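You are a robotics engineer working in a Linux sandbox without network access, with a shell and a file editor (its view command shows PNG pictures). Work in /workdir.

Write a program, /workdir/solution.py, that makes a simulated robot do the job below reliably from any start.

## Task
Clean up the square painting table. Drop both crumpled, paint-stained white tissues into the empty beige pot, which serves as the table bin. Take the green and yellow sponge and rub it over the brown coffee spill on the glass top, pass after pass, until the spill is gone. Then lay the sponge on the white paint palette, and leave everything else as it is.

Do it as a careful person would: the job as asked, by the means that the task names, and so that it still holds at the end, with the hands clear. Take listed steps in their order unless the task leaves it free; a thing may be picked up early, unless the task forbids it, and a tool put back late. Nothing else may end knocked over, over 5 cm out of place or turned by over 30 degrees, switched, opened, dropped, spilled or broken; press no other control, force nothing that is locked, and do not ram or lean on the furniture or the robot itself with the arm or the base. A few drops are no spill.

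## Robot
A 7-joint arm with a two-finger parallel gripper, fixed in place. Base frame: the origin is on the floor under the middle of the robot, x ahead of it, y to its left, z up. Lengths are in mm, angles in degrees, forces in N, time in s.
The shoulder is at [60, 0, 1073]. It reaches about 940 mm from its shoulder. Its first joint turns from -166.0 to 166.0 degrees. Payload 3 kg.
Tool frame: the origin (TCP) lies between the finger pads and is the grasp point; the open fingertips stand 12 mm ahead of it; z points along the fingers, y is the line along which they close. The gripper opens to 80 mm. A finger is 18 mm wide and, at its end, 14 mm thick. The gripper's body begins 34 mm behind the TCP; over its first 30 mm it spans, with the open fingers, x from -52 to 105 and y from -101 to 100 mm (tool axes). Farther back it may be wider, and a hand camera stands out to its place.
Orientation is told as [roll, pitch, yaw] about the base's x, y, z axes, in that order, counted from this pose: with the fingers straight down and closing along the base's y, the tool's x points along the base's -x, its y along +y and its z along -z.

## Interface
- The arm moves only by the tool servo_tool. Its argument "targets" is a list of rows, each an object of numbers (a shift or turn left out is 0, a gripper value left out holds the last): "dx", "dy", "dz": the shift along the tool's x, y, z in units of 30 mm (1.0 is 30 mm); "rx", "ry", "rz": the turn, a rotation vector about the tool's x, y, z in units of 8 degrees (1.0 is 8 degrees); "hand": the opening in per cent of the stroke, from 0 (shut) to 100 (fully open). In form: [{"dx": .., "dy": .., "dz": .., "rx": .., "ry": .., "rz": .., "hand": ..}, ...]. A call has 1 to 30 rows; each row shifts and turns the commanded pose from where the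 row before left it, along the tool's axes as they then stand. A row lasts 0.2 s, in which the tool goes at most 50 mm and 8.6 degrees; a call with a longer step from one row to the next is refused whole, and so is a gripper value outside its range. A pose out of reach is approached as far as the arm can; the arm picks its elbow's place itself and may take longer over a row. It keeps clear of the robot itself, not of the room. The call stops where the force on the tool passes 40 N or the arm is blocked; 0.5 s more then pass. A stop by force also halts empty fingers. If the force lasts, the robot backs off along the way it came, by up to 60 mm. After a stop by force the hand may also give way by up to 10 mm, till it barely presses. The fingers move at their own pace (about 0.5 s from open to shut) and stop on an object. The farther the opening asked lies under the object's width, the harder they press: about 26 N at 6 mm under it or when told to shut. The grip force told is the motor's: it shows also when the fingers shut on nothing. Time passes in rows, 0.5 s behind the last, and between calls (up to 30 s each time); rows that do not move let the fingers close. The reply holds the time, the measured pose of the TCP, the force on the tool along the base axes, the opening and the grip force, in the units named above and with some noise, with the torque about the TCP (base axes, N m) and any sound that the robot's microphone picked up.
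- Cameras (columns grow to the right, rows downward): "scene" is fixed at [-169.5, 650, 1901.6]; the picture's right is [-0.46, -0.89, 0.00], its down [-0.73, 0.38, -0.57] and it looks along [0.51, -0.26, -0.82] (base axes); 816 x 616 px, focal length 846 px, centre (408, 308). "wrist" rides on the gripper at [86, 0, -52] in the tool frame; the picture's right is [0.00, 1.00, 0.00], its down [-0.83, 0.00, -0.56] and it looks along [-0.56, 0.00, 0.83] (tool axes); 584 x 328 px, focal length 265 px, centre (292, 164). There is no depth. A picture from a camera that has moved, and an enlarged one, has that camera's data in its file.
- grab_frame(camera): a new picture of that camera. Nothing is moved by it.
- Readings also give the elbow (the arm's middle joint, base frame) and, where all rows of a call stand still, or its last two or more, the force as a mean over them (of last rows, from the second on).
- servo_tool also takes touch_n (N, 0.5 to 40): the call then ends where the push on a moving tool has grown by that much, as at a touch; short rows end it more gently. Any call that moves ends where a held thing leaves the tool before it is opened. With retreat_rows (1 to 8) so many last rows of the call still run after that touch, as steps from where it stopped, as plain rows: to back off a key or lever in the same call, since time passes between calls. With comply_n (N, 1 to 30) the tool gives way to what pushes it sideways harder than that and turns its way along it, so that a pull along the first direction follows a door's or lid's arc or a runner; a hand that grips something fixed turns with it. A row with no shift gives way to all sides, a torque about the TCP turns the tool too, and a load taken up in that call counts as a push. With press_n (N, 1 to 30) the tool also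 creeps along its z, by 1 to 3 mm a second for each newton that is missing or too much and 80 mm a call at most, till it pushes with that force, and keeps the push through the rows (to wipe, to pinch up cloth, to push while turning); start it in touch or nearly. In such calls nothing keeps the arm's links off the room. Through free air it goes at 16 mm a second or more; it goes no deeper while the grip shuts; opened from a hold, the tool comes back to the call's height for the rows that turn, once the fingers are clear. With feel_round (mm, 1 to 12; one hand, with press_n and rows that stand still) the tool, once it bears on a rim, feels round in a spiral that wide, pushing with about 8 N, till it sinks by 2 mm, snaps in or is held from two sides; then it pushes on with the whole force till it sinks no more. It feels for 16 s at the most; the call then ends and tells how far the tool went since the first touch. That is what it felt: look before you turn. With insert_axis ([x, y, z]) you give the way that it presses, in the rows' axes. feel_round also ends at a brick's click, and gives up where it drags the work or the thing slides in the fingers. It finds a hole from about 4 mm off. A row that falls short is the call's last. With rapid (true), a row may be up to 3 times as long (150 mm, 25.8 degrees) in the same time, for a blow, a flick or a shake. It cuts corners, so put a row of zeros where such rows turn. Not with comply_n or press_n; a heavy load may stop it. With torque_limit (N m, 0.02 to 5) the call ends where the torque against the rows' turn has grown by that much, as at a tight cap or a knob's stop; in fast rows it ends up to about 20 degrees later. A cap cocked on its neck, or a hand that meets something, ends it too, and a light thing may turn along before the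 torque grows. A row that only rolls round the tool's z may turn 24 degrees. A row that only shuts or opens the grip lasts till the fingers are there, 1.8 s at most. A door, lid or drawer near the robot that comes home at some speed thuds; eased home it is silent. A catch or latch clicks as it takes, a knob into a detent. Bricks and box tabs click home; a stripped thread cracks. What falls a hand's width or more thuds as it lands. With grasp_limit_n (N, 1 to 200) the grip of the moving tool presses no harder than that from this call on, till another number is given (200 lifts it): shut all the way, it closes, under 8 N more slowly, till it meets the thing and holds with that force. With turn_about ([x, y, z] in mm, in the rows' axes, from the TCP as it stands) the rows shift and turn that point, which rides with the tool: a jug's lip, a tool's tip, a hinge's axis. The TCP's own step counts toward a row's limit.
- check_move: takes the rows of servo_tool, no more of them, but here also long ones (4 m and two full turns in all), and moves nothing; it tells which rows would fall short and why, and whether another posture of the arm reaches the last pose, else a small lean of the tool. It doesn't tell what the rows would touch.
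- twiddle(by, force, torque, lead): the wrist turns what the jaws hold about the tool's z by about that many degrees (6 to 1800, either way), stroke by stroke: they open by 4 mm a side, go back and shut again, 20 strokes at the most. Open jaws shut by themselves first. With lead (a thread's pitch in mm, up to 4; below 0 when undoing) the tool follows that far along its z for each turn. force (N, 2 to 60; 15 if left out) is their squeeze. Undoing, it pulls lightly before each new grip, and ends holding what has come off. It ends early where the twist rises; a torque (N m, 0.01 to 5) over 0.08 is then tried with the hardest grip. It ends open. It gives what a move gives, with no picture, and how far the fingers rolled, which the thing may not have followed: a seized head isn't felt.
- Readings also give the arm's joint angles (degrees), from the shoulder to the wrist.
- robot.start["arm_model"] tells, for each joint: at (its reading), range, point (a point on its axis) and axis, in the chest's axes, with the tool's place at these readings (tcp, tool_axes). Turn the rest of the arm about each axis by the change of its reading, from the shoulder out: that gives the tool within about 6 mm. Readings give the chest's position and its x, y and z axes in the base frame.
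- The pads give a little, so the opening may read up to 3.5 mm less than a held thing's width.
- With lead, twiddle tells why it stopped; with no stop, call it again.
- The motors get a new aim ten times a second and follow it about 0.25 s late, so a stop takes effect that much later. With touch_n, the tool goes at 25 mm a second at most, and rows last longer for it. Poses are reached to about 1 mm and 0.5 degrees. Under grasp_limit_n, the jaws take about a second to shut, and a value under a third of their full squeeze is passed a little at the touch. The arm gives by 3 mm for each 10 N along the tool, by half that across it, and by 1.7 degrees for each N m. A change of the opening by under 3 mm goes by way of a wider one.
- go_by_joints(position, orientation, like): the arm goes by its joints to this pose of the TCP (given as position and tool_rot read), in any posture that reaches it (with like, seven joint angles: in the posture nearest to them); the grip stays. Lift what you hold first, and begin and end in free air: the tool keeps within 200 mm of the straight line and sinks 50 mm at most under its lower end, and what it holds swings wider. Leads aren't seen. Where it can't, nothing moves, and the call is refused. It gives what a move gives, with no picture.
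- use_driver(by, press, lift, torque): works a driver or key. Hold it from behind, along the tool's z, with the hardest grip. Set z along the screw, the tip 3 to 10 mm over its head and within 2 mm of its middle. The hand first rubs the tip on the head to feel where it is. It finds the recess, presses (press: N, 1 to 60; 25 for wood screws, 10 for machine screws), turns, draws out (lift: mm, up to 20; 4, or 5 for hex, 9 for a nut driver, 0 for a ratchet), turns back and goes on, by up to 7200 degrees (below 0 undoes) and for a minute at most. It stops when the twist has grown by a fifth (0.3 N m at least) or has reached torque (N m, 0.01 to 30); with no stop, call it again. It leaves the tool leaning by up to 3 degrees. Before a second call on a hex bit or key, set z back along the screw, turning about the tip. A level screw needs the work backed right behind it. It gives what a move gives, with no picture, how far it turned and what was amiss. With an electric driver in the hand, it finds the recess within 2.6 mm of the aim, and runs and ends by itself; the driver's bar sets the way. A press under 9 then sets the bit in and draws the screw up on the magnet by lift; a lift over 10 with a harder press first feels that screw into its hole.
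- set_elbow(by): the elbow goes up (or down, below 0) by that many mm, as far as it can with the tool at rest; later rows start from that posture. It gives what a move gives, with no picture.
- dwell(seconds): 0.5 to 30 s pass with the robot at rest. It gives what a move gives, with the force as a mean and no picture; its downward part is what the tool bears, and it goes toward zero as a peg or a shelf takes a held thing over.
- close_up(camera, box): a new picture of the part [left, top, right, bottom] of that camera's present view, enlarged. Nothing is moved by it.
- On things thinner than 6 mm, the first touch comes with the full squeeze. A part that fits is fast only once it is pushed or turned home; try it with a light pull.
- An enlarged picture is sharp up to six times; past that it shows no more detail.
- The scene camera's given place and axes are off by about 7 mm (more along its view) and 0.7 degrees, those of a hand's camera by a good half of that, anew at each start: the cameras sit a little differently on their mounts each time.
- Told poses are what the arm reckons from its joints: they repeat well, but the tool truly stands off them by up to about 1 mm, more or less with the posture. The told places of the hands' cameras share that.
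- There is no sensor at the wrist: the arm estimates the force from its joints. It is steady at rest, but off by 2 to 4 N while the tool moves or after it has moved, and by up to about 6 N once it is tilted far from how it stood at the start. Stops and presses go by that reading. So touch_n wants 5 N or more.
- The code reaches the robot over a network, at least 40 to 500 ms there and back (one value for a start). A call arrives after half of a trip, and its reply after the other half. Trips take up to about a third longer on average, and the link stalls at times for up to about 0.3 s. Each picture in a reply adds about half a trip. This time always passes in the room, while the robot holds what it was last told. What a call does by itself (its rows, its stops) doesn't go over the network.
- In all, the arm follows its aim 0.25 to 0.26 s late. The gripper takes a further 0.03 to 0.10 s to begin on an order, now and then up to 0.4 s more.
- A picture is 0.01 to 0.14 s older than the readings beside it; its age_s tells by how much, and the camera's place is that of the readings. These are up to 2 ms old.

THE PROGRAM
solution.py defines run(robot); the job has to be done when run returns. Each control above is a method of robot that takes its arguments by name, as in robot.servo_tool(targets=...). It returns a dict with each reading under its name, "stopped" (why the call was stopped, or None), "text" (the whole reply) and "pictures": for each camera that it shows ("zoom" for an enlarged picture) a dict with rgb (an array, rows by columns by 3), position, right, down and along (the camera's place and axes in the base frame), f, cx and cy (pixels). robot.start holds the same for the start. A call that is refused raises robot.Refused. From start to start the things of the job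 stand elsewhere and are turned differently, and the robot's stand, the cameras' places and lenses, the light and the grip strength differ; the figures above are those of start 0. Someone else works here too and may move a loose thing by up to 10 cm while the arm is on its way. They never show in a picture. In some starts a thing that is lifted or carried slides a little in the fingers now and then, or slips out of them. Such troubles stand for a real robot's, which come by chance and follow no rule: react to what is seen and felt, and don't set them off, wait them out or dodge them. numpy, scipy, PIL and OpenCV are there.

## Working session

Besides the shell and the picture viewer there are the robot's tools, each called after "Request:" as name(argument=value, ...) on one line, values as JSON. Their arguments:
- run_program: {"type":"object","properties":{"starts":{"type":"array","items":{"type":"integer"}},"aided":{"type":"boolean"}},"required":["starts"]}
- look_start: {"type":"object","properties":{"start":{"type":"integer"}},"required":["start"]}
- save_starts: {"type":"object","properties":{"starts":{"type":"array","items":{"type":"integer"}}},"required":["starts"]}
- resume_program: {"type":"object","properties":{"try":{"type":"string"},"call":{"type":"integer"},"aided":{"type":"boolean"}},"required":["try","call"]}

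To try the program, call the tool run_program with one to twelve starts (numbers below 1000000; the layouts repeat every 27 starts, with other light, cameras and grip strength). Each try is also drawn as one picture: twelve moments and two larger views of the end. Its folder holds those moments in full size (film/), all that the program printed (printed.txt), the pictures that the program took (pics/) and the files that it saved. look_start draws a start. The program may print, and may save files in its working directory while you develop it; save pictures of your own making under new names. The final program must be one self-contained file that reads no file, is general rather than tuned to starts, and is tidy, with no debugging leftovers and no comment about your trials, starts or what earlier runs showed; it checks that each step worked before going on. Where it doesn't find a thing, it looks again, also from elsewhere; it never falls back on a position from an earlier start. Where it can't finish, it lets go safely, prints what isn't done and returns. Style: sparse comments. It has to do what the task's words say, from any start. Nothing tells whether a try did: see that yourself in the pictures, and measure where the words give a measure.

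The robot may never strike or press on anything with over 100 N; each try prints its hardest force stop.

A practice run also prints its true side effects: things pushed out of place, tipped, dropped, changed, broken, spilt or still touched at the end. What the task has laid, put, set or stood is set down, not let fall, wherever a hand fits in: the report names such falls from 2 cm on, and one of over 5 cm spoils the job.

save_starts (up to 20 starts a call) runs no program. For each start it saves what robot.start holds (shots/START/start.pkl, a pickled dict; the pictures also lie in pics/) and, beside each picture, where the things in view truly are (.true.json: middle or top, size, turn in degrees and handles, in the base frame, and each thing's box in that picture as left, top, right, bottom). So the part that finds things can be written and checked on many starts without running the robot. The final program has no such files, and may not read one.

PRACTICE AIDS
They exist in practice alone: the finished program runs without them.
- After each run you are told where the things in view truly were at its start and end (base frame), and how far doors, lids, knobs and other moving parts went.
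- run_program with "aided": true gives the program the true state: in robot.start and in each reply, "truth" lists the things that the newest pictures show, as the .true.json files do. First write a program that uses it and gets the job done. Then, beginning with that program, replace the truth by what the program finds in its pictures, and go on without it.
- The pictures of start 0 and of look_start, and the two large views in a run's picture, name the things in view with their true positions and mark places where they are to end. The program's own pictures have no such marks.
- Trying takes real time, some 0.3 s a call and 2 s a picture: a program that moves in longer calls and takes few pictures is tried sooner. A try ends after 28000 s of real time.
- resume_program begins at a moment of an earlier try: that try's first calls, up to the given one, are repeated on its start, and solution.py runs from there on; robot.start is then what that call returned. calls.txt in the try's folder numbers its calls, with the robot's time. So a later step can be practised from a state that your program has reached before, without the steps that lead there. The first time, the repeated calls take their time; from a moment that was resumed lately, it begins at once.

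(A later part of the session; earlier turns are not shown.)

View /workdir/dev/m0.png

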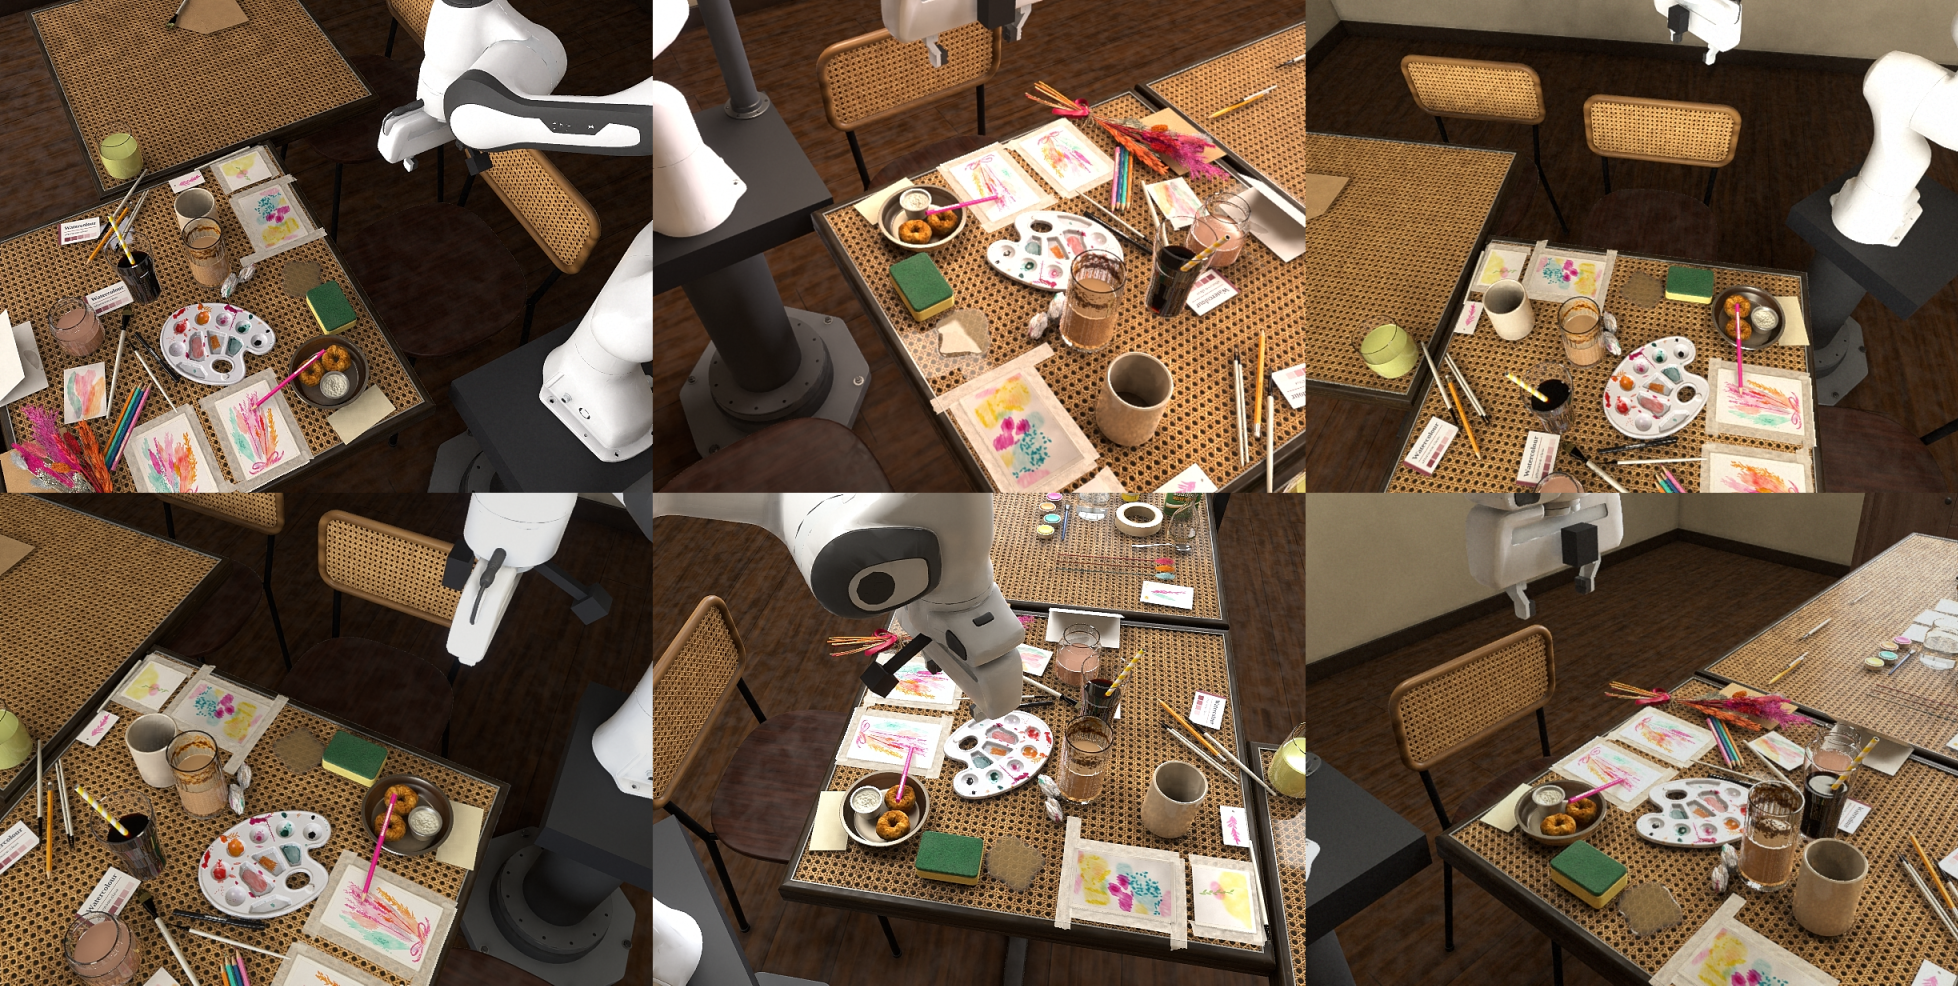

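View /workdir/dev/m1.png

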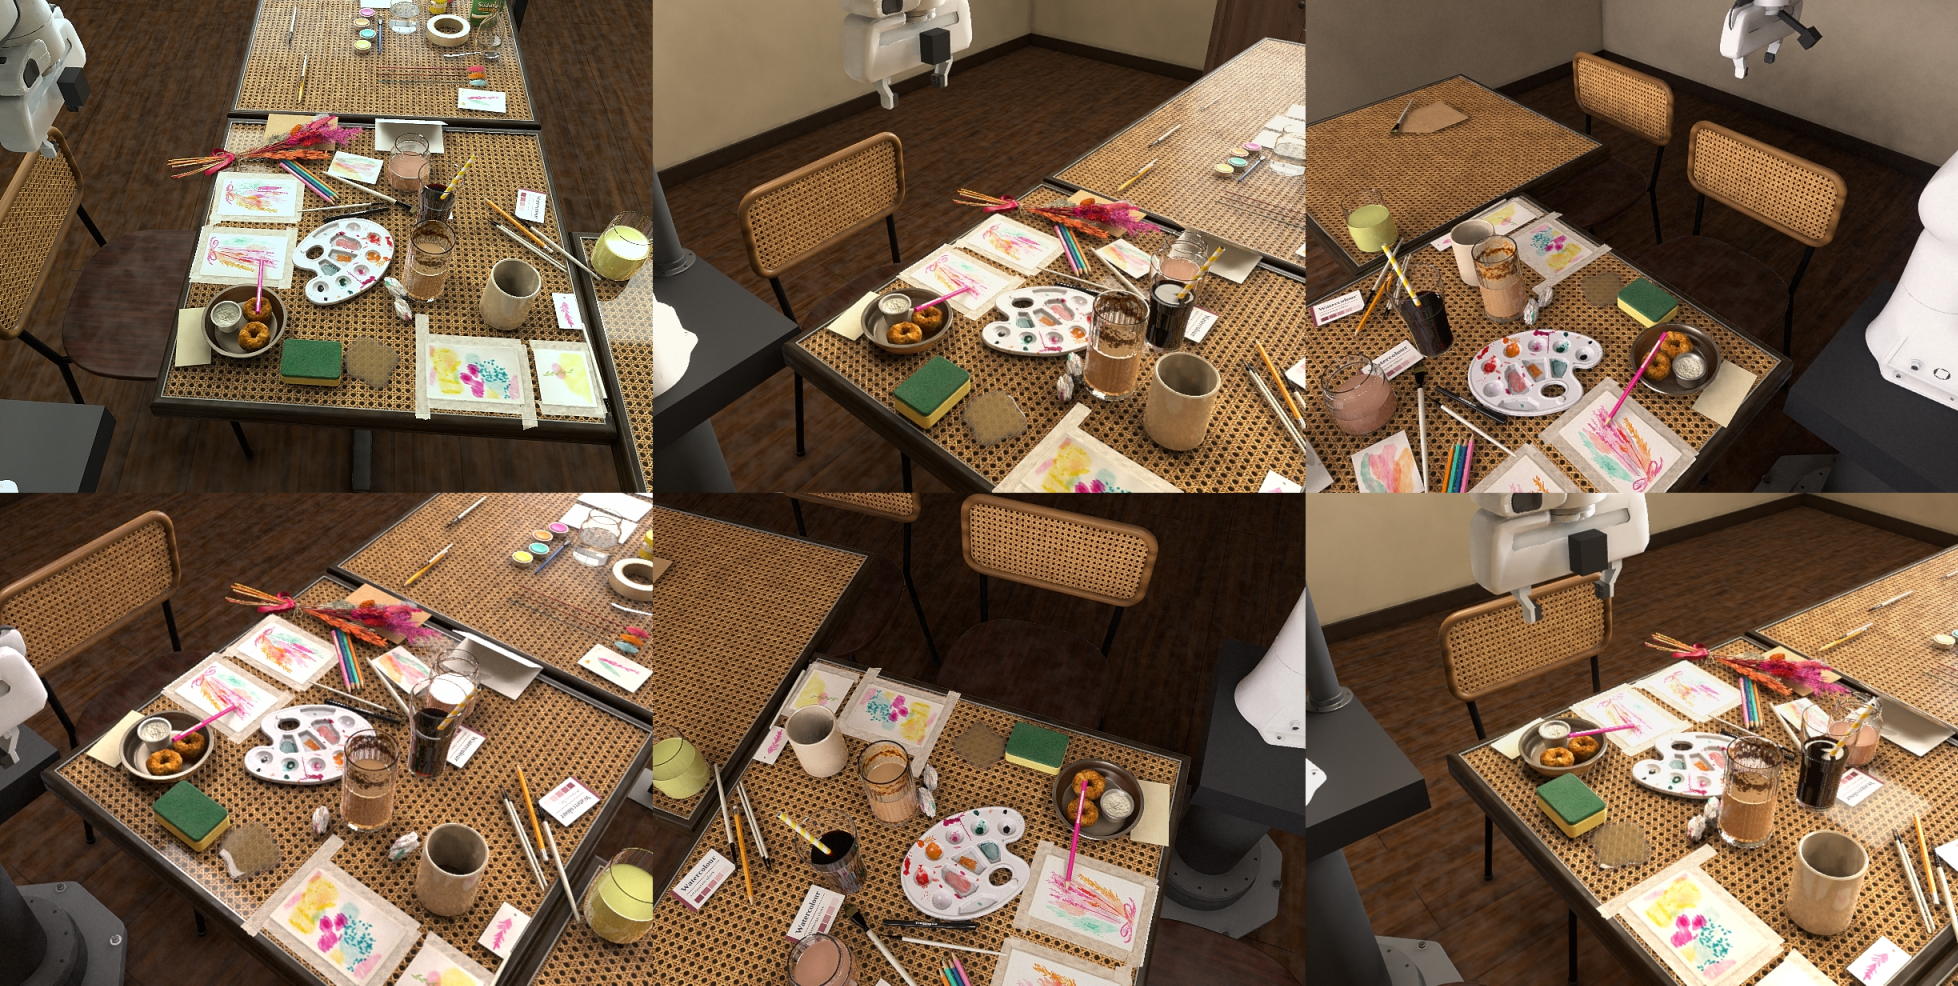

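View /workdir/dev/m2.png

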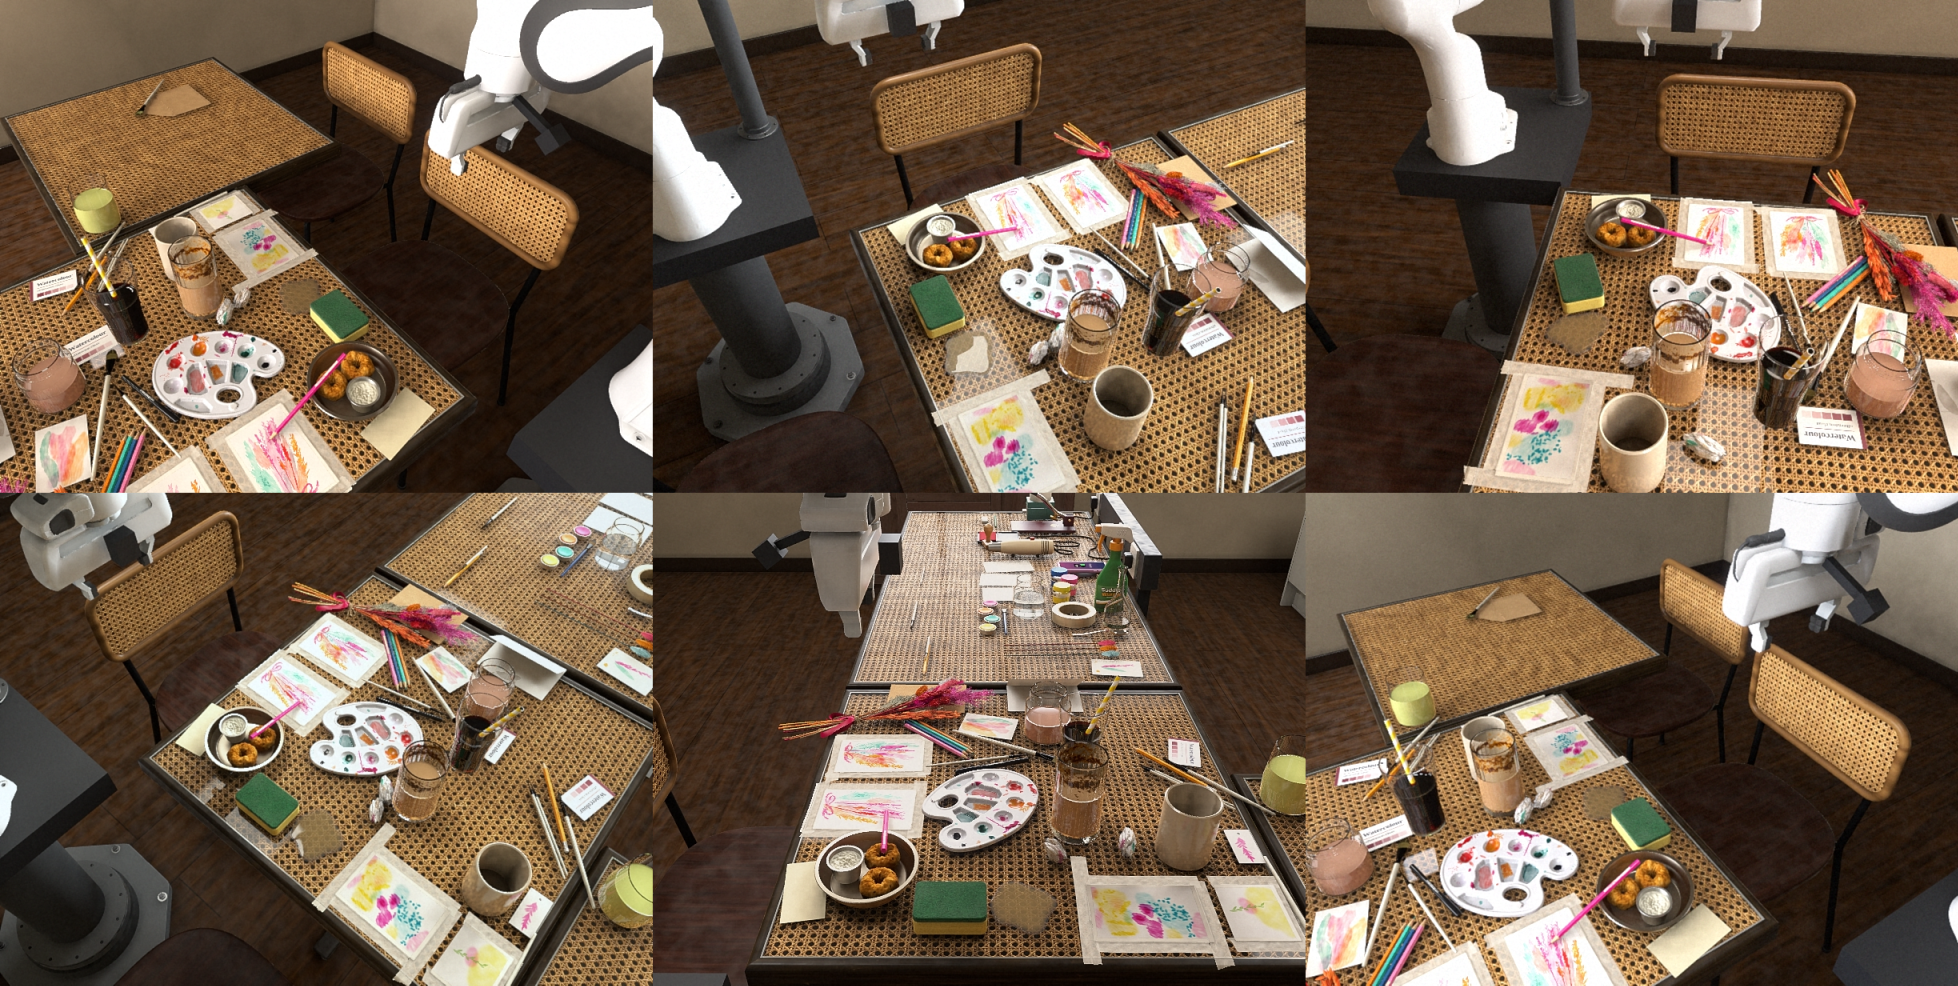

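```bash
cd /workdir; cat > dev/geo.py <<'E'
import pickle,json,numpy as np,cv2
seen={}
for i in range(40):
    for c in ('scene','wrist'):
        t=json.load(open(f'shots/{i}/pics/000_{c}.true.json'))['things']
        for x in t:
            seen.setdefault(x['name'],(i,x))
for k,(i,x) in seen.items():
    x=dict(x);x.pop('box');print(i,x)
print()
for i in range(27):
    t=json.load(open(f'shots/{i}/pics/000_scene.true.json'))['things']
    pal=[x for x in t if x['name']=='used palette'][0]
    a=np.radians(pal['yaw']+90);R=np.array([[np.cos(a),np.sin(a)],[-np.sin(a),np.cos(a)]])
    f=lambda p:(R@(np.array(p[:2])-pal['centre'][:2])+[475,467]).round().astype(int).tolist()
    o=[]
    for x in sorted(t,key=lambda x:x['name']):
        if x['name'] in('brush pot',):o.append(('pot',f(x['centre'])))
        if x['name']=='sponge':o.append(('sp',f(x['centre']),f(x['corners'][0])))
        if x['name']=='crumpled tissue':o.append(('t',f(x['centre']),f(x['corners'][0])))
    print(i,pal['yaw']+90,o)
E
python3 dev/geo.py
python3 -c "
import cv2,numpy as np,json
o=[]
for i in (1,4,6,9,14,16,36,10):
    im=cv2.imread(f'shots/{i}/pics/000_scene.png');t=json.load(open(f'shots/{i}/pics/000_scene.true.json'))['things']
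    b=np.array([x['box'] for x in t if x['name']=='crumpled tissue']);c=b.reshape(-1,2).mean(0)
    o.append(cv2.resize(cv2.getRectSubPix(im,(200,200),(c[0],c[1]-20)),None,fx=2.4,fy=2.4,interpolation=cv2.INTER_CUBIC))
cv2.imwrite('dev/a.png',np.vstack([np.hstack(o[:4]),np.hstack(o[4:])]))
"
```

```text
0 {'name': 'crumpled tissue', 'centre': [523.0, 503.0, 762.0], 'corners': [[543.0, 490.0, 763.0], [506.0, 525.0, 763.0], [502.0, 520.0, 765.0], [528.0, 482.0, 759.0]], 'top_z': 776.0}
0 {'name': 'brush pot', 'centre': [674.0, 504.0, 800.0], 'size': [80.0, 80.0, 100.0], 'yaw': -150.0, 'tilt': 0, 'foot_top_z': [750.0, 850.0]}
0 {'name': 'sponge', 'centre': [385.0, 350.0, 766.0], 'corners': [[430.0, 320.0, 779.0], [430.0, 380.0, 753.0], [340.0, 380.0, 753.0], [340.0, 320.0, 753.0]], 'top_z': 782.0}
0 {'name': 'used palette', 'centre': [425.0, 567.0, 754.0], 'size': [201.0, 188.0, 9.0], 'yaw': -90.0, 'tilt': 0, 'foot_top_z': [750.0, 759.0]}
0 {'name': 'lentil doughnut', 'centre': [286.0, 390.0, 767.0], 'corners': [[313.0, 392.0, 765.0], [278.0, 415.0, 768.0], [263.0, 373.0, 771.0], [294.0, 364.0, 765.0]], 'top_z': 783.0}
1 {'name': 'magenta pencil', 'centre': [333.0, 390.0, 780.0], 'size': [172.0, 8.0, 7.0], 'yaw': 97.0, 'tilt': 21, 'foot_top_z': [747.0, 814.0]}
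1 {'name': 'ribbed glass', 'centre': [620.0, 422.0, 821.0], 'size': [73.0, 73.0, 142.0], 'yaw': -90.0, 'tilt': 0, 'foot_top_z': [750.0, 892.0]}
1 {'name': 'steel bowl', 'centre': [317.0, 315.0, 766.0], 'size': [134.0, 132.0, 32.0], 'yaw': -90.0, 'tilt': 0, 'foot_top_z': [750.0, 782.0]}
1 {'name': 'chutney cup', 'centre': [286.0, 319.0, 771.0], 'size': [47.0, 45.0, 34.0], 'yaw': -90.0, 'tilt': 0, 'foot_top_z': [754.0, 787.0]}
1 {'name': 'striped paper straw', 'centre': [655.0, 555.0, 852.0], 'size': [8.0, 8.0, 197.0], 'yaw': -90.0, 'tilt': 21, 'foot_top_z': [759.0, 945.0]}
1 {'name': 'top tape on the unfinished painting', 'centre': [373.0, 471.0, 751.0], 'size': [146.0, 22.0, 1.0], 'yaw': -90.0, 'tilt': 0, 'foot_top_z': [750.0, 751.0]}
1 {'name': 'right tape on the unfinished painting', 'centre': [286.0, 414.0, 750.0], 'size': [169.0, 22.0, 1.0], 'yaw': 0.0, 'tilt': 0, 'foot_top_z': [750.0, 751.0]}
1 {'name': 'flared glass', 'centre': [640.0, 553.0, 824.0], 'size': [81.0, 79.0, 148.0], 'yaw': -90.0, 'tilt': 0, 'foot_top_z': [750.0, 898.0]}
1 {'name': 'bottom tape on the garden painting', 'centre': [615.0, 267.0, 751.0], 'size': [189.0, 23.0, 1.0], 'yaw': -92.0, 'tilt': 0, 'foot_top_z': [750.0, 751.0]}
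3 {'name': 'cream paper scrap', 'centre': [281.0, 295.0, 750.0], 'size': [110.0, 58.0, 0.0], 'yaw': -81.0, 'tilt': 0, 'foot_top_z': [750.0, 750.0]}
3 {'name': 'unfinished bouquet painting', 'centre': [341.0, 469.0, 750.0], 'size': [99.0, 152.0, 0.0], 'yaw': -90.0, 'tilt': 0, 'foot_top_z': [750.0, 750.0]}
6 {'name': 'bottom tape on the unfinished painting', 'centre': [257.0, 525.0, 751.0], 'size': [124.0, 23.0, 1.0], 'yaw': -90.0, 'tilt': 0, 'foot_top_z': [750.0, 751.0]}
6 {'name': 'bottom tape on the finished painting', 'centre': [265.0, 662.0, 751.0], 'size': [145.0, 22.0, 1.0], 'yaw': -87.0, 'tilt': 0, 'foot_top_z': [750.0, 751.0]}
6 {'name': 'left tape on the unfinished painting', 'centre': [347.0, 575.0, 750.0], 'size': [153.0, 22.0, 1.0], 'yaw': 0.0, 'tilt': 0, 'foot_top_z': [750.0, 751.0]}
6 {'name': 'right tape on the finished painting', 'centre': [343.0, 614.0, 750.0], 'size': [167.0, 23.0, 1.0], 'yaw': 1.0, 'tilt': 0, 'foot_top_z': [750.0, 751.0]}
11 {'name': 'garden painting', 'centre': [647.0, 357.0, 750.0], 'size': [97.0, 152.0, 0.0], 'yaw': -90.0, 'tilt': 0, 'foot_top_z': [750.0, 750.0]}
11 {'name': 'right tape on the garden painting', 'centre': [646.0, 302.0, 750.0], 'size': [145.0, 22.0, 1.0], 'yaw': -1.0, 'tilt': 0, 'foot_top_z': [750.0, 751.0]}
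11 {'name': 'left tape on the garden painting', 'centre': [653.0, 412.0, 750.0], 'size': [153.0, 23.0, 1.0], 'yaw': 0.0, 'tilt': 0, 'foot_top_z': [750.0, 751.0]}

0 0.0 [('pot', [724, 404]), ('t', [573, 403], [593, 390]), ('t', [583, 361], [597, 343]), ('sp', [435, 250], [480, 220])]
1 0.0 [('pot', [757, 384]), ('t', [573, 403], [593, 390]), ('t', [583, 361], [597, 343]), ('sp', [435, 250], [480, 220])]
2 -45.0 [('pot', [774, 383]), ('t', [573, 404], [593, 390]), ('t', [584, 361], [597, 343]), ('sp', [435, 251], [480, 220])]
3 0.0 [('pot', [716, 401]), ('t', [573, 403], [593, 390]), ('t', [583, 361], [597, 343]), ('sp', [435, 250], [480, 220])]
4 -45.0 [('pot', [762, 384]), ('t', [573, 403], [593, 390]), ('t', [584, 361], [597, 343]), ('sp', [435, 249], [481, 220])]
5 0.0 [('pot', [718, 407]), ('t', [573, 403], [593, 390]), ('t', [583, 361], [597, 343]), ('sp', [435, 250], [480, 220])]
6 0.0 [('pot', [757, 377]), ('t', [573, 403], [593, 390]), ('t', [583, 361], [597, 343]), ('sp', [435, 250], [480, 220])]
7 0.0 [('pot', [728, 406]), ('t', [573, 403], [593, 390]), ('t', [583, 361], [597, 343]), ('sp', [445, 237], [476, 193])]
8 0.0 [('pot', [734, 398]), ('t', [573, 403], [593, 390]), ('t', [583, 361], [597, 343]), ('sp', [435, 250], [480, 220])]
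9 0.0 [('pot', [779, 385]), ('t', [700, 401], [713, 418]), ('t', [583, 361], [597, 343]), ('sp', [435, 250], [480, 220])]
10 0.0 [('pot', [772, 378]), ('t', [573, 403], [593, 390]), ('t', [583, 361], [597, 343]), ('sp', [435, 250], [480, 220])]
11 0.0 [('pot', [777, 391]), ('t', [573, 403], [593, 390]), ('t', [583, 361], [597, 343]), ('sp', [435, 250], [480, 220])]
12 0.0 [('pot', [730, 407]), ('t', [573, 403], [593, 390]), ('t', [583, 361], [597, 343]), ('sp', [435, 250], [480, 220])]
13 0.0 [('pot', [727, 405]), ('t', [573, 403], [593, 390]), ('t', [583, 361], [597, 343]), ('sp', [435, 250], [480, 220])]
14 0.0 [('pot', [740, 375]), ('t', [711, 462], [727, 476]), ('t', [583, 361], [597, 343]), ('sp', [452, 255], [505, 243])]
15 0.0 [('pot', [800, 368]), ('t', [573, 403], [593, 390]), ('t', [583, 361], [597, 343]), ('sp', [435, 250], [480, 220])]
16 0.0 [('pot', [773, 371]), ('t', [692, 378], [705, 396]), ('t', [583, 361], [597, 343]), ('sp', [435, 250], [480, 220])]
17 0.0 [('pot', [717, 411]), ('t', [573, 403], [593, 390]), ('t', [583, 361], [597, 343]), ('sp', [435, 250], [480, 220])]
18 0.0 [('pot', [717, 380]), ('t', [573, 403], [593, 390]), ('t', [583, 361], [597, 343]), ('sp', [453, 250], [500, 224])]
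19 -90.0 [('pot', [740, 375]), ('t', [573, 403], [593, 390]), ('t', [583, 361], [597, 343]), ('sp', [439, 231], [476, 270])]
20 0.0 [('pot', [723, 402]), ('t', [573, 403], [593, 390]), ('t', [583, 361], [597, 343]), ('sp', [435, 250], [480, 220])]
21 0.0 [('pot', [767, 374]), ('t', [573, 403], [593, 390]), ('t', [583, 361], [597, 343]), ('sp', [443, 232], [482, 195])]
22 0.0 [('pot', [733, 376]), ('t', [573, 403], [593, 390]), ('t', [583, 361], [597, 343]), ('sp', [435, 250], [480, 220])]
23 0.0 [('pot', [769, 378]), ('t', [573, 403], [593, 390]), ('t', [583, 361], [597, 343]), ('sp', [435, 250], [480, 220])]
24 -45.0 [('pot', [790, 378]), ('t', [574, 403], [594, 389]), ('t', [585, 360], [598, 343]), ('sp', [436, 250], [481, 220])]
25 0.0 [('pot', [720, 388]), ('t', [573, 403], [593, 390]), ('t', [583, 361], [597, 343]), ('sp', [435, 250], [480, 220])]
26 0.0 [('pot', [732, 402]), ('t', [573, 403], [593, 390]), ('t', [583, 361], [597, 343]), ('sp', [450, 245], [489, 208])]
```

View /workdir/dev/a.png

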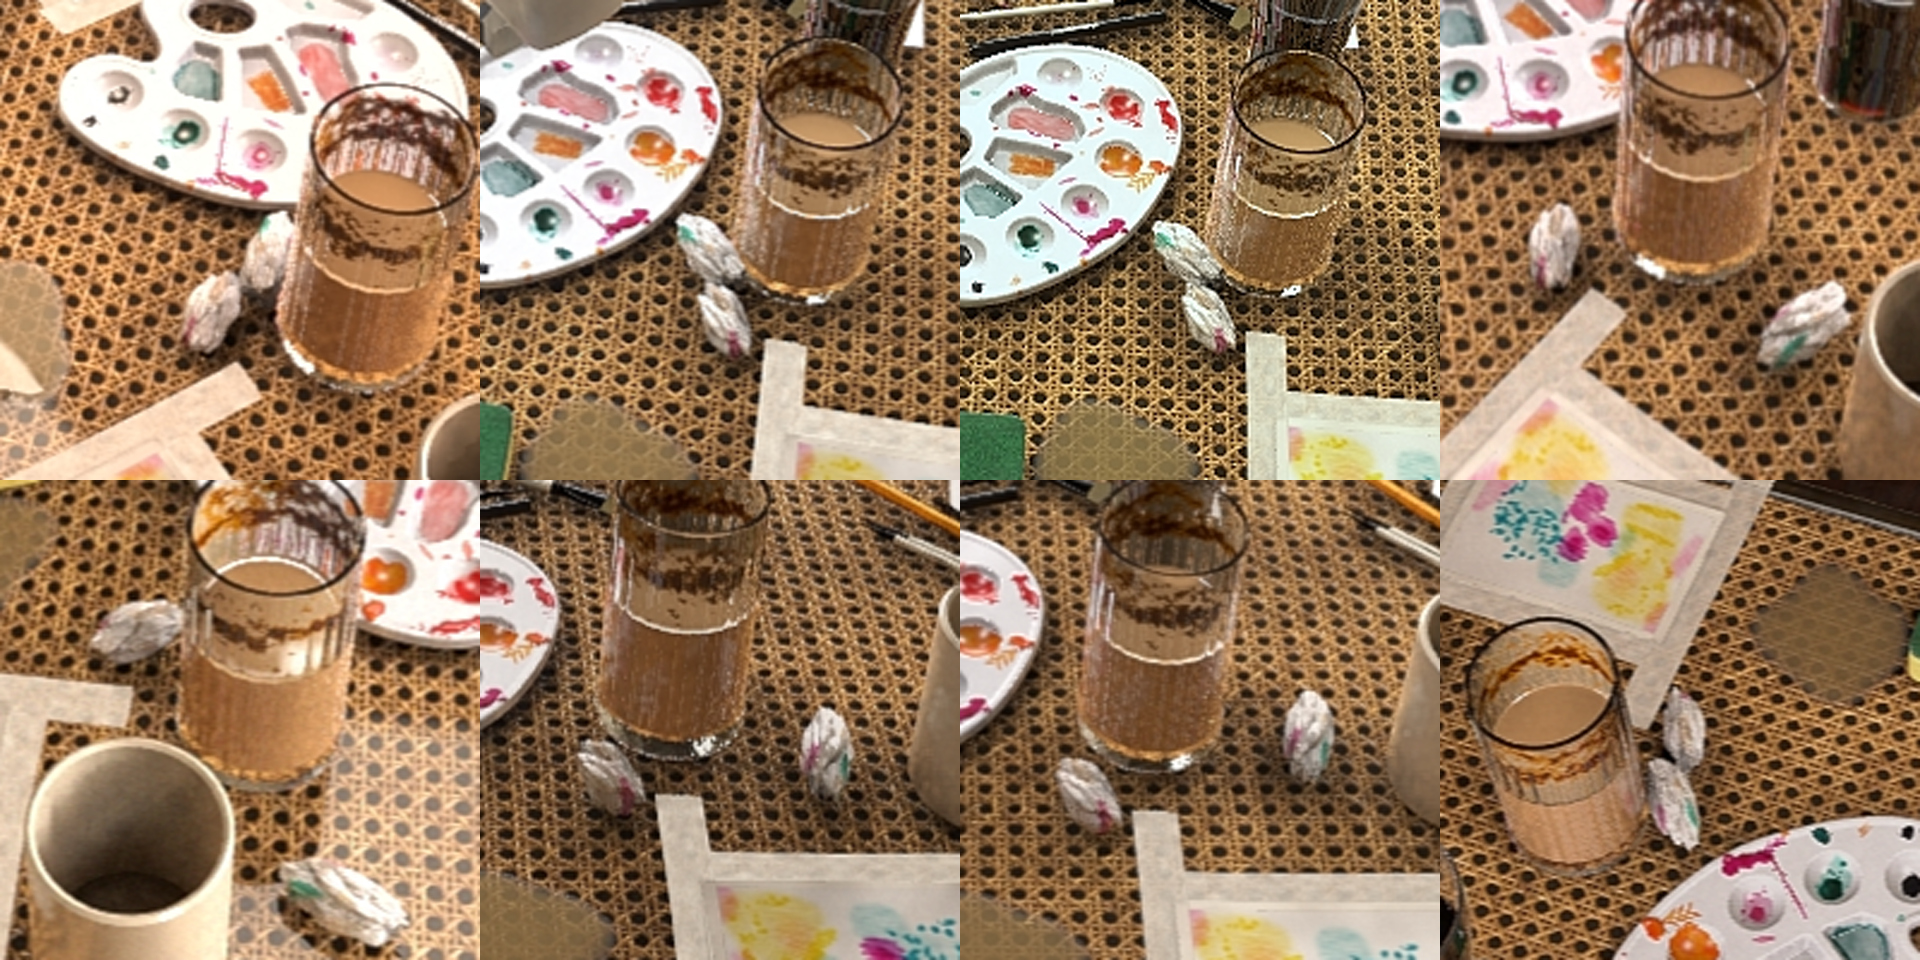

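```bash
cd /workdir; cat > dev/lib0.py <<'E'
import numpy as np, cv2, pickle
from scipy.spatial.transform import Rotation as Rot
R0=np.diag([-1.,1,-1])
def rot_of(r): return Rot.from_euler('xyz',r['tool_rot'],degrees=True).as_matrix()@R0
def rpy(r,p,y): return Rot.from_euler('xyz',[r,p,y],degrees=True).as_matrix()@R0
class Arm:
    def __init__(s,robot): s.robot=robot; s.take(robot.start)
    def take(s,r):
        s.r=r; s.p=np.array(r['position'],float); s.R=rot_of(r); return r
    def rows(s,p,R,step=40,turn=8,p0=None,R0_=None):
        p0=s.p if p0 is None else p0; Ra=s.R if R0_ is None else R0_
        rv=Rot.from_matrix(Ra.T@R).as_rotvec(degrees=True); d=np.array(p)-p0
        n=int(max(1,np.ceil(np.linalg.norm(d)/step),np.ceil(np.linalg.norm(rv)/turn)))
        out=[]
        for i in range(n):
            Ri=Ra@Rot.from_rotvec(rv*i/n,degrees=True).as_matrix()
            v=Ri.T@d/n/30; w=rv/n/8
            out.append(dict(zip(('dx','dy','dz','rx','ry','rz'),map(float,[*v,*w]))))
        return out
    def go(s,p,R=None,hand=None,step=40,**kw):
        R=s.R if R is None else R
        rows=s.rows(p,R,step)
        if hand is not None: rows[0]['hand']=hand
        for i in range(0,len(rows),30):
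            r=s.take(s.robot.servo_tool(targets=rows[i:i+30],**kw))
            if r['stopped']: print('STOP',r['stopped']);break
        print('go',np.round(p,1),'err',(s.p-p).round(1),round(np.degrees(Rot.from_matrix(s.R.T@R).magnitude()),2),r['contact_force'],r['finger_gap'],r['joint angles'],list(r['pictures']))
        return r
E
cat dev/lib0.py > solution.py; cat >> solution.py <<'E'
def run(robot):
    a=Arm(robot); out=[]
    cam=robot.start['pictures']['scene']
    P=cam['position']+cam['along']*620
    print(P)
    v=cam['along']; az=np.degrees(np.arctan2(v[1],v[0])); el=np.degrees(np.arcsin(-v[2]))
    for R in (rpy(0,-el,az-180),rpy(-el,0,az-90),rpy(0,0,az-90),rpy(0,0,az-135)):
        r=a.go(P+R[:,2]*90,R)
        print(r['text'])
        z=robot.close_up(camera='scene',box=[158,108,658,508])
        print(z['text'])
        out.append((a.p,a.R,z['pictures']))
    pickle.dump(out,open('hand.pkl','wb'))
    out=[]
    for c,yaw in (([560,380,1150],0),([660,380,1150],30),([560,300,1100],60),([600,400,1020],0),([520,340,980],0),([530,260,980],-30)):
        R=rpy(0,34,yaw)
        a.go(np.array(c)-R@[86,0,-52],R)
        z=robot.grab_frame(camera='wrist')
        out.append((a.p,a.R,z['pictures']))
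    print(z['text'],z.keys())
    pickle.dump(out,open('views.pkl','wb'))
E
```

```text
(no output)
```

Request:
run_program(starts=[1], aided=true)

```text
start 1: the program ran to its end; ended at 20 s after 20 calls; force stops 0; side effects: none; picture: runs/003_start1/film.png
truly, at the start (base frame, mm): crumpled tissue middle [573.0, 403.0, 762.0]; brush pot middle [757.0, 384.0, 800.0], turned 13.0 degrees; crumpled tissue middle [583.0, 361.0, 763.0]; sponge middle [435.0, 250.0, 766.0]; used palette middle [475.0, 467.0, 754.0], turned -90.0 degrees; magenta pencil middle [333.0, 390.0, 780.0], turned 97.0 degrees; lentil doughnut middle [334.0, 341.0, 766.0]; lentil doughnut middle [336.0, 290.0, 767.0]; ribbed glass middle [620.0, 422.0, 821.0], turned -90.0 degrees; steel bowl middle [317.0, 315.0, 766.0], turned -90.0 degrees; chutney cup middle [286.0, 319.0, 771.0], turned -90.0 degrees; striped paper straw middle [655.0, 555.0, 852.0], turned -90.0 degrees; top tape on the unfinished painting middle [373.0, 471.0, 751.0], turned -90.0 degrees; right tape on the unfinished painting middle [286.0, 414.0, 750.0], turned 0.0 degrees; flared glass middle [640.0, 553.0, 824.0], turned -90.0 degrees; bottom tape on the garden painting middle [615.0, 267.0, 751.0], turned -92.0 degrees
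truly, at the end (base frame, mm): crumpled tissue middle [573.0, 403.0, 762.0]; brush pot middle [757.0, 384.0, 800.0], turned 13.0 degrees; crumpled tissue middle [583.0, 361.0, 763.0]; sponge middle [435.0, 250.0, 766.0]; used palette middle [475.0, 467.0, 754.0], turned -90.0 degrees; bottom tape on the garden painting middle [615.0, 267.0, 751.0], turned -92.0 degrees; garden painting middle [697.0, 257.0, 750.0], turned -90.0 degrees; right tape on the garden painting middle [696.0, 203.0, 750.0], turned 0.0 degrees; left tape on the garden painting middle [703.0, 312.0, 750.0], turned 0.0 degrees; ribbed glass middle [620.0, 422.0, 821.0], turned -90.0 degrees; top tape on the garden painting middle [778.0, 241.0, 751.0], turned -91.0 degrees; steel bowl middle [317.0, 315.0, 766.0], turned -90.0 degrees; yellow painting middle [842.0, 258.0, 750.0], turned -90.0 degrees; chutney cup middle [286.0, 319.0, 771.0], turned -90.0 degrees; left tape on the yellow painting middle [845.0, 312.0, 750.0], turned 0.0 degrees; striped paper straw middle [655.0, 555.0, 852.0], turned -90.0 degrees
6] 80.0 [26.4, 14.5, -4.2, 115.0, -68.3, 39.6, 15.2] []
clock: 5.5
position: [692.6, 194.6, 1023.8]
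tool_rot: [-48.6, 0.0, 58.7]
contact_force: [-3.4, -1.1, -2.6]
wrist_torque: [-0.22, -0.39, 0.1]
finger_gap: 80.0
finger_force: 0.0
joint angles: [26.4, 14.5, -4.2, 115.0, -68.3, 39.6, 15.2]
elbow: [204.7, 65.1, 1358.0]
joints allow a turn about the tool's z of: [100.0, -220.0]
chest position: [-0.2, 0.1, 1073.0]
chest axes: [[1.0, 0.0, 0.0], [0.0, 1.0, 0.0], [0.0, 0.0, 1.0]]
1.54 times; it has an f, cx and cy of its own
go [635.2 229.3 993.8] err [-0.3  0.6  0.5] 0.31 [0.2, -0.2, -0.1] 80.0 [12.5, 16.6, 9.9, 108.4, -3.3, 55.2, -35.2] []
clock: 7.6
position: [634.9, 229.9, 994.3]
tool_rot: [0.1, -0.2, 59.1]
contact_force: [0.2, -0.2, -0.1]
wrist_torque: [0.08, 0.02, -0.05]
finger_gap: 80.0
finger_force: 0.1
joint angles: [12.5, 16.6, 9.9, 108.4, -3.3, 55.2, -35.2]
elbow: [221.0, 50.2, 1352.0]
joints allow a turn about the tool's z of: [160.0, -180.0]
chest position: [-0.1, -0.0, 1073.0]
chest axes: [[1.0, 0.0, -0.0001], [0.0, 1.0, 0.0001], [0.0001, -0.0001, 1.0]]
1.54 times; it has an f, cx and cy of its own
go [635.2 229.3 993.8] err [ 0.5 -0.3  0.5] 0.63 [-1.0, 0.0, -1.4] 80.0 [17.3, 16.7, 4.8, 108.1, -1.9, 55.5, 9.7] []
clock: 9.5
position: [635.7, 229.0, 994.3]
tool_rot: [-0.2, 0.1, 13.3]
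contact_force: [-1.0, 0.0, -1.4]
wrist_torque: [0.1, -0.06, -0.01]
finger_gap: 80.0
finger_force: 0.0
joint angles: [17.3, 16.7, 4.8, 108.1, -1.9, 55.5, 9.7]
elbow: [219.9, 57.1, 1352.0]
joints allow a turn about the tool's z of: [110.0, -250.0]
chest position: [-0.2, -0.0, 1073.0]
chest axes: [[1.0, 0.0, 0.0], [0.0, 1.0, 0.0001], [0.0, -0.0001, 1.0]]
1.54 times; it has an f, cx and cy of its own
go [ 602.2  380.  1058.8] err [-1.5 -1.1 -0.4] 0.57 [1.1, 0.1, 0.1] 80.0 [24.6, 48.5, 9.9, 46.7, 10.8, 113.7, 34.7] []
go [ 696.6  401.1 1058.8] err [-88.1 -19.7  -0.6] 27.43 [1.2, -0.3, -0.3] 80.0 [25.8, 57.8, 10.5, 30.2, 9.6, 121.5, 34.0] []
go [ 581.1  336.6 1008.8] err [-0.3 -0.5  0. ] 0.5 [-0.4, 0.8, -1.7] 80.0 [30.7, 38.5, 10.0, 70.4, -17.9, 104.0, -19.4] []
go [642.2 400.  928.8] err [-25.  -27.   32.7] 24.31 [0.1, 0.9, -1.0] 80.0 [29.7, 64.2, 7.7, 31.6, -1.2, 117.7, 10.6] []
go [562.2 340.  888.8] err [-0.6  0.   0.9] 0.41 [1.0, 0.4, 0.8] 80.0 [23.0, 41.0, 7.7, 84.4, 11.4, 85.3, 26.1] []
go [566.6 238.9 888.8] err [ 0.2  0.1 -0.7] 0.53 [1.7, -0.1, -0.4] 80.0 [14.9, 28.4, 3.2, 106.3, 24.4, 70.6, 34.8] []
taken dict_keys(['stopped', 'text', 'taken', 'truth', 'pictures'])
```

```bash
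cd /workdir; ls -R runs/003_start1 | head -80; head -40 runs/003_start1/printed.txt; cat runs/003_start1/calls.txt | cut -c1-200; python3 -c "
import pickle,cv2,numpy as np
h=pickle.load(open('runs/003_start1/hand.pkl','rb'))
o=[x[2]['zoom']['rgb'][...,::-1] for x in h]
cv2.imwrite('dev/a.png',np.vstack([np.hstack(o[:2]),np.hstack(o[2:])]))
h=pickle.load(open('runs/003_start1/views.pkl','rb'))
o=[x[2]['wrist']['rgb'][...,::-1] for x in h]
cv2.imwrite('dev/b.png',cv2.resize(np.vstack([np.hstack(o[:2]),np.hstack(o[2:4]),np.hstack(o[4:])]),None,fx=1.4,fy=1.4,interpolation=cv2.INTER_CUBIC))
"
```

```text
runs/003_start1:
calls.txt
film
film.png
hand.pkl
pics
printed.txt
solution.py
views.pkl

runs/003_start1/film:
00_0s.png
01_0s.png
02_5s.png
03_5s.png
04_5s.png
05_11s.png
06_11s.png
07_18s.png
08_18s.png
09_18s.png
10_20s.png
11_20s.png

runs/003_start1/pics:
000_scene.json
000_scene.png
000_wrist.json
000_wrist.png
002_zoom.json
002_zoom.png
005_zoom.json
005_zoom.png
007_zoom.json
007_zoom.png
009_zoom.json
009_zoom.png
012_wrist.json
012_wrist.png
014_wrist.json
014_wrist.png
016_wrist.json
016_wrist.png
018_wrist.json
018_wrist.png
021_wrist.json
021_wrist.png
023_wrist.json
023_wrist.png
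[ 635.164  229.274 1083.792]
go [ 692.8  194.5 1024.1] err [-0.1  0.2  0.2] 0.27 [-3.9, 0.0, -3.0] 80.0 [30.4, 14.5, -8.6, 115.1, -66.7, 38.6, 104.1] []
clock: 2.4
position: [692.7, 194.7, 1024.3]
tool_rot: [-0.3, -48.3, -30.8]
contact_force: [-3.9, 0.0, -3.0]
wrist_torque: [-0.26, -0.5, -0.04]
finger_gap: 80.0
finger_force: 0.1
joint angles: [30.4, 14.5, -8.6, 115.1, -66.7, 38.6, 104.1]
elbow: [203.0, 69.0, 1357.9]
joints allow a turn about the tool's z of: [10.0, -310.0]
chest position: [-0.2, 0.1, 1073.0]
chest axes: [[1.0, 0.0, 0.0], [0.0, 1.0, 0.0], [0.0, 0.0, 1.0]]
1.54 times; it has an f, cx and cy of its own
go [ 692.8  194.5 1024.1] err [-0.2  0.1 -0.3] 0.24 [-3.4, -1.1, -2.6] 80.0 [26.4, 14.5, -4.2, 115.0, -68.3, 39.6, 15.2] []
clock: 5.5
position: [692.6, 194.6, 1023.8]
tool_rot: [-48.6, 0.0, 58.7]
contact_force: [-3.4, -1.1, -2.6]
wrist_torque: [-0.22, -0.39, 0.1]
finger_gap: 80.0
finger_force: 0.0
joint angles: [26.4, 14.5, -4.2, 115.0, -68.3, 39.6, 15.2]
elbow: [204.7, 65.1, 1358.0]
joints allow a turn about the tool's z of: [100.0, -220.0]
chest position: [-0.2, 0.1, 1073.0]
chest axes: [[1.0, 0.0, 0.0], [0.0, 1.0, 0.0], [0.0, 0.0, 1.0]]
1.54 times; it has an f, cx and cy of its own
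go [635.2 229.3 993.8] err [-0.3  0.6  0.5] 0.31 [0.2, -0.2, -0.1] 80.0 [12.5, 16.6, 9.9, 108.4, -3.3, 55.2, -35.2] []
clock: 7.6
position: [634.9, 229.9, 994.3]
tool_rot: [0.1, -0.2, 59.1]
contact_force: [0.2, -0.2, -0.1]
wrist_torque: [0.08, 0.02, -0.05]
finger_gap: 80.0
finger_force: 0.1
joint angles: [12.5, 16.6, 9.9, 108.4, -3.3, 55.2, -35.2]
elbow: [221.0, 50.2, 1352.0]
joints allow a turn about the tool's z of: [160.0, -180.0]
1 2.4 s servo_tool
2 2.4 s close_up
3 5.5 s servo_tool
4 5.6 s close_up
5 7.6 s servo_tool
6 7.7 s close_up
7 9.5 s servo_tool
8 9.5 s close_up
9 11.2 s servo_tool
10 11.2 s grab_frame
11 12.2 s servo_tool
12 12.2 s grab_frame
13 14.4 s servo_tool
14 14.5 s grab_frame
15 16.1 s servo_tool
16 16.1 s grab_frame
17 17.7 s servo_tool
18 17.8 s grab_frame
19 19.4 s servo_tool
20 19.5 s grab_frame
```

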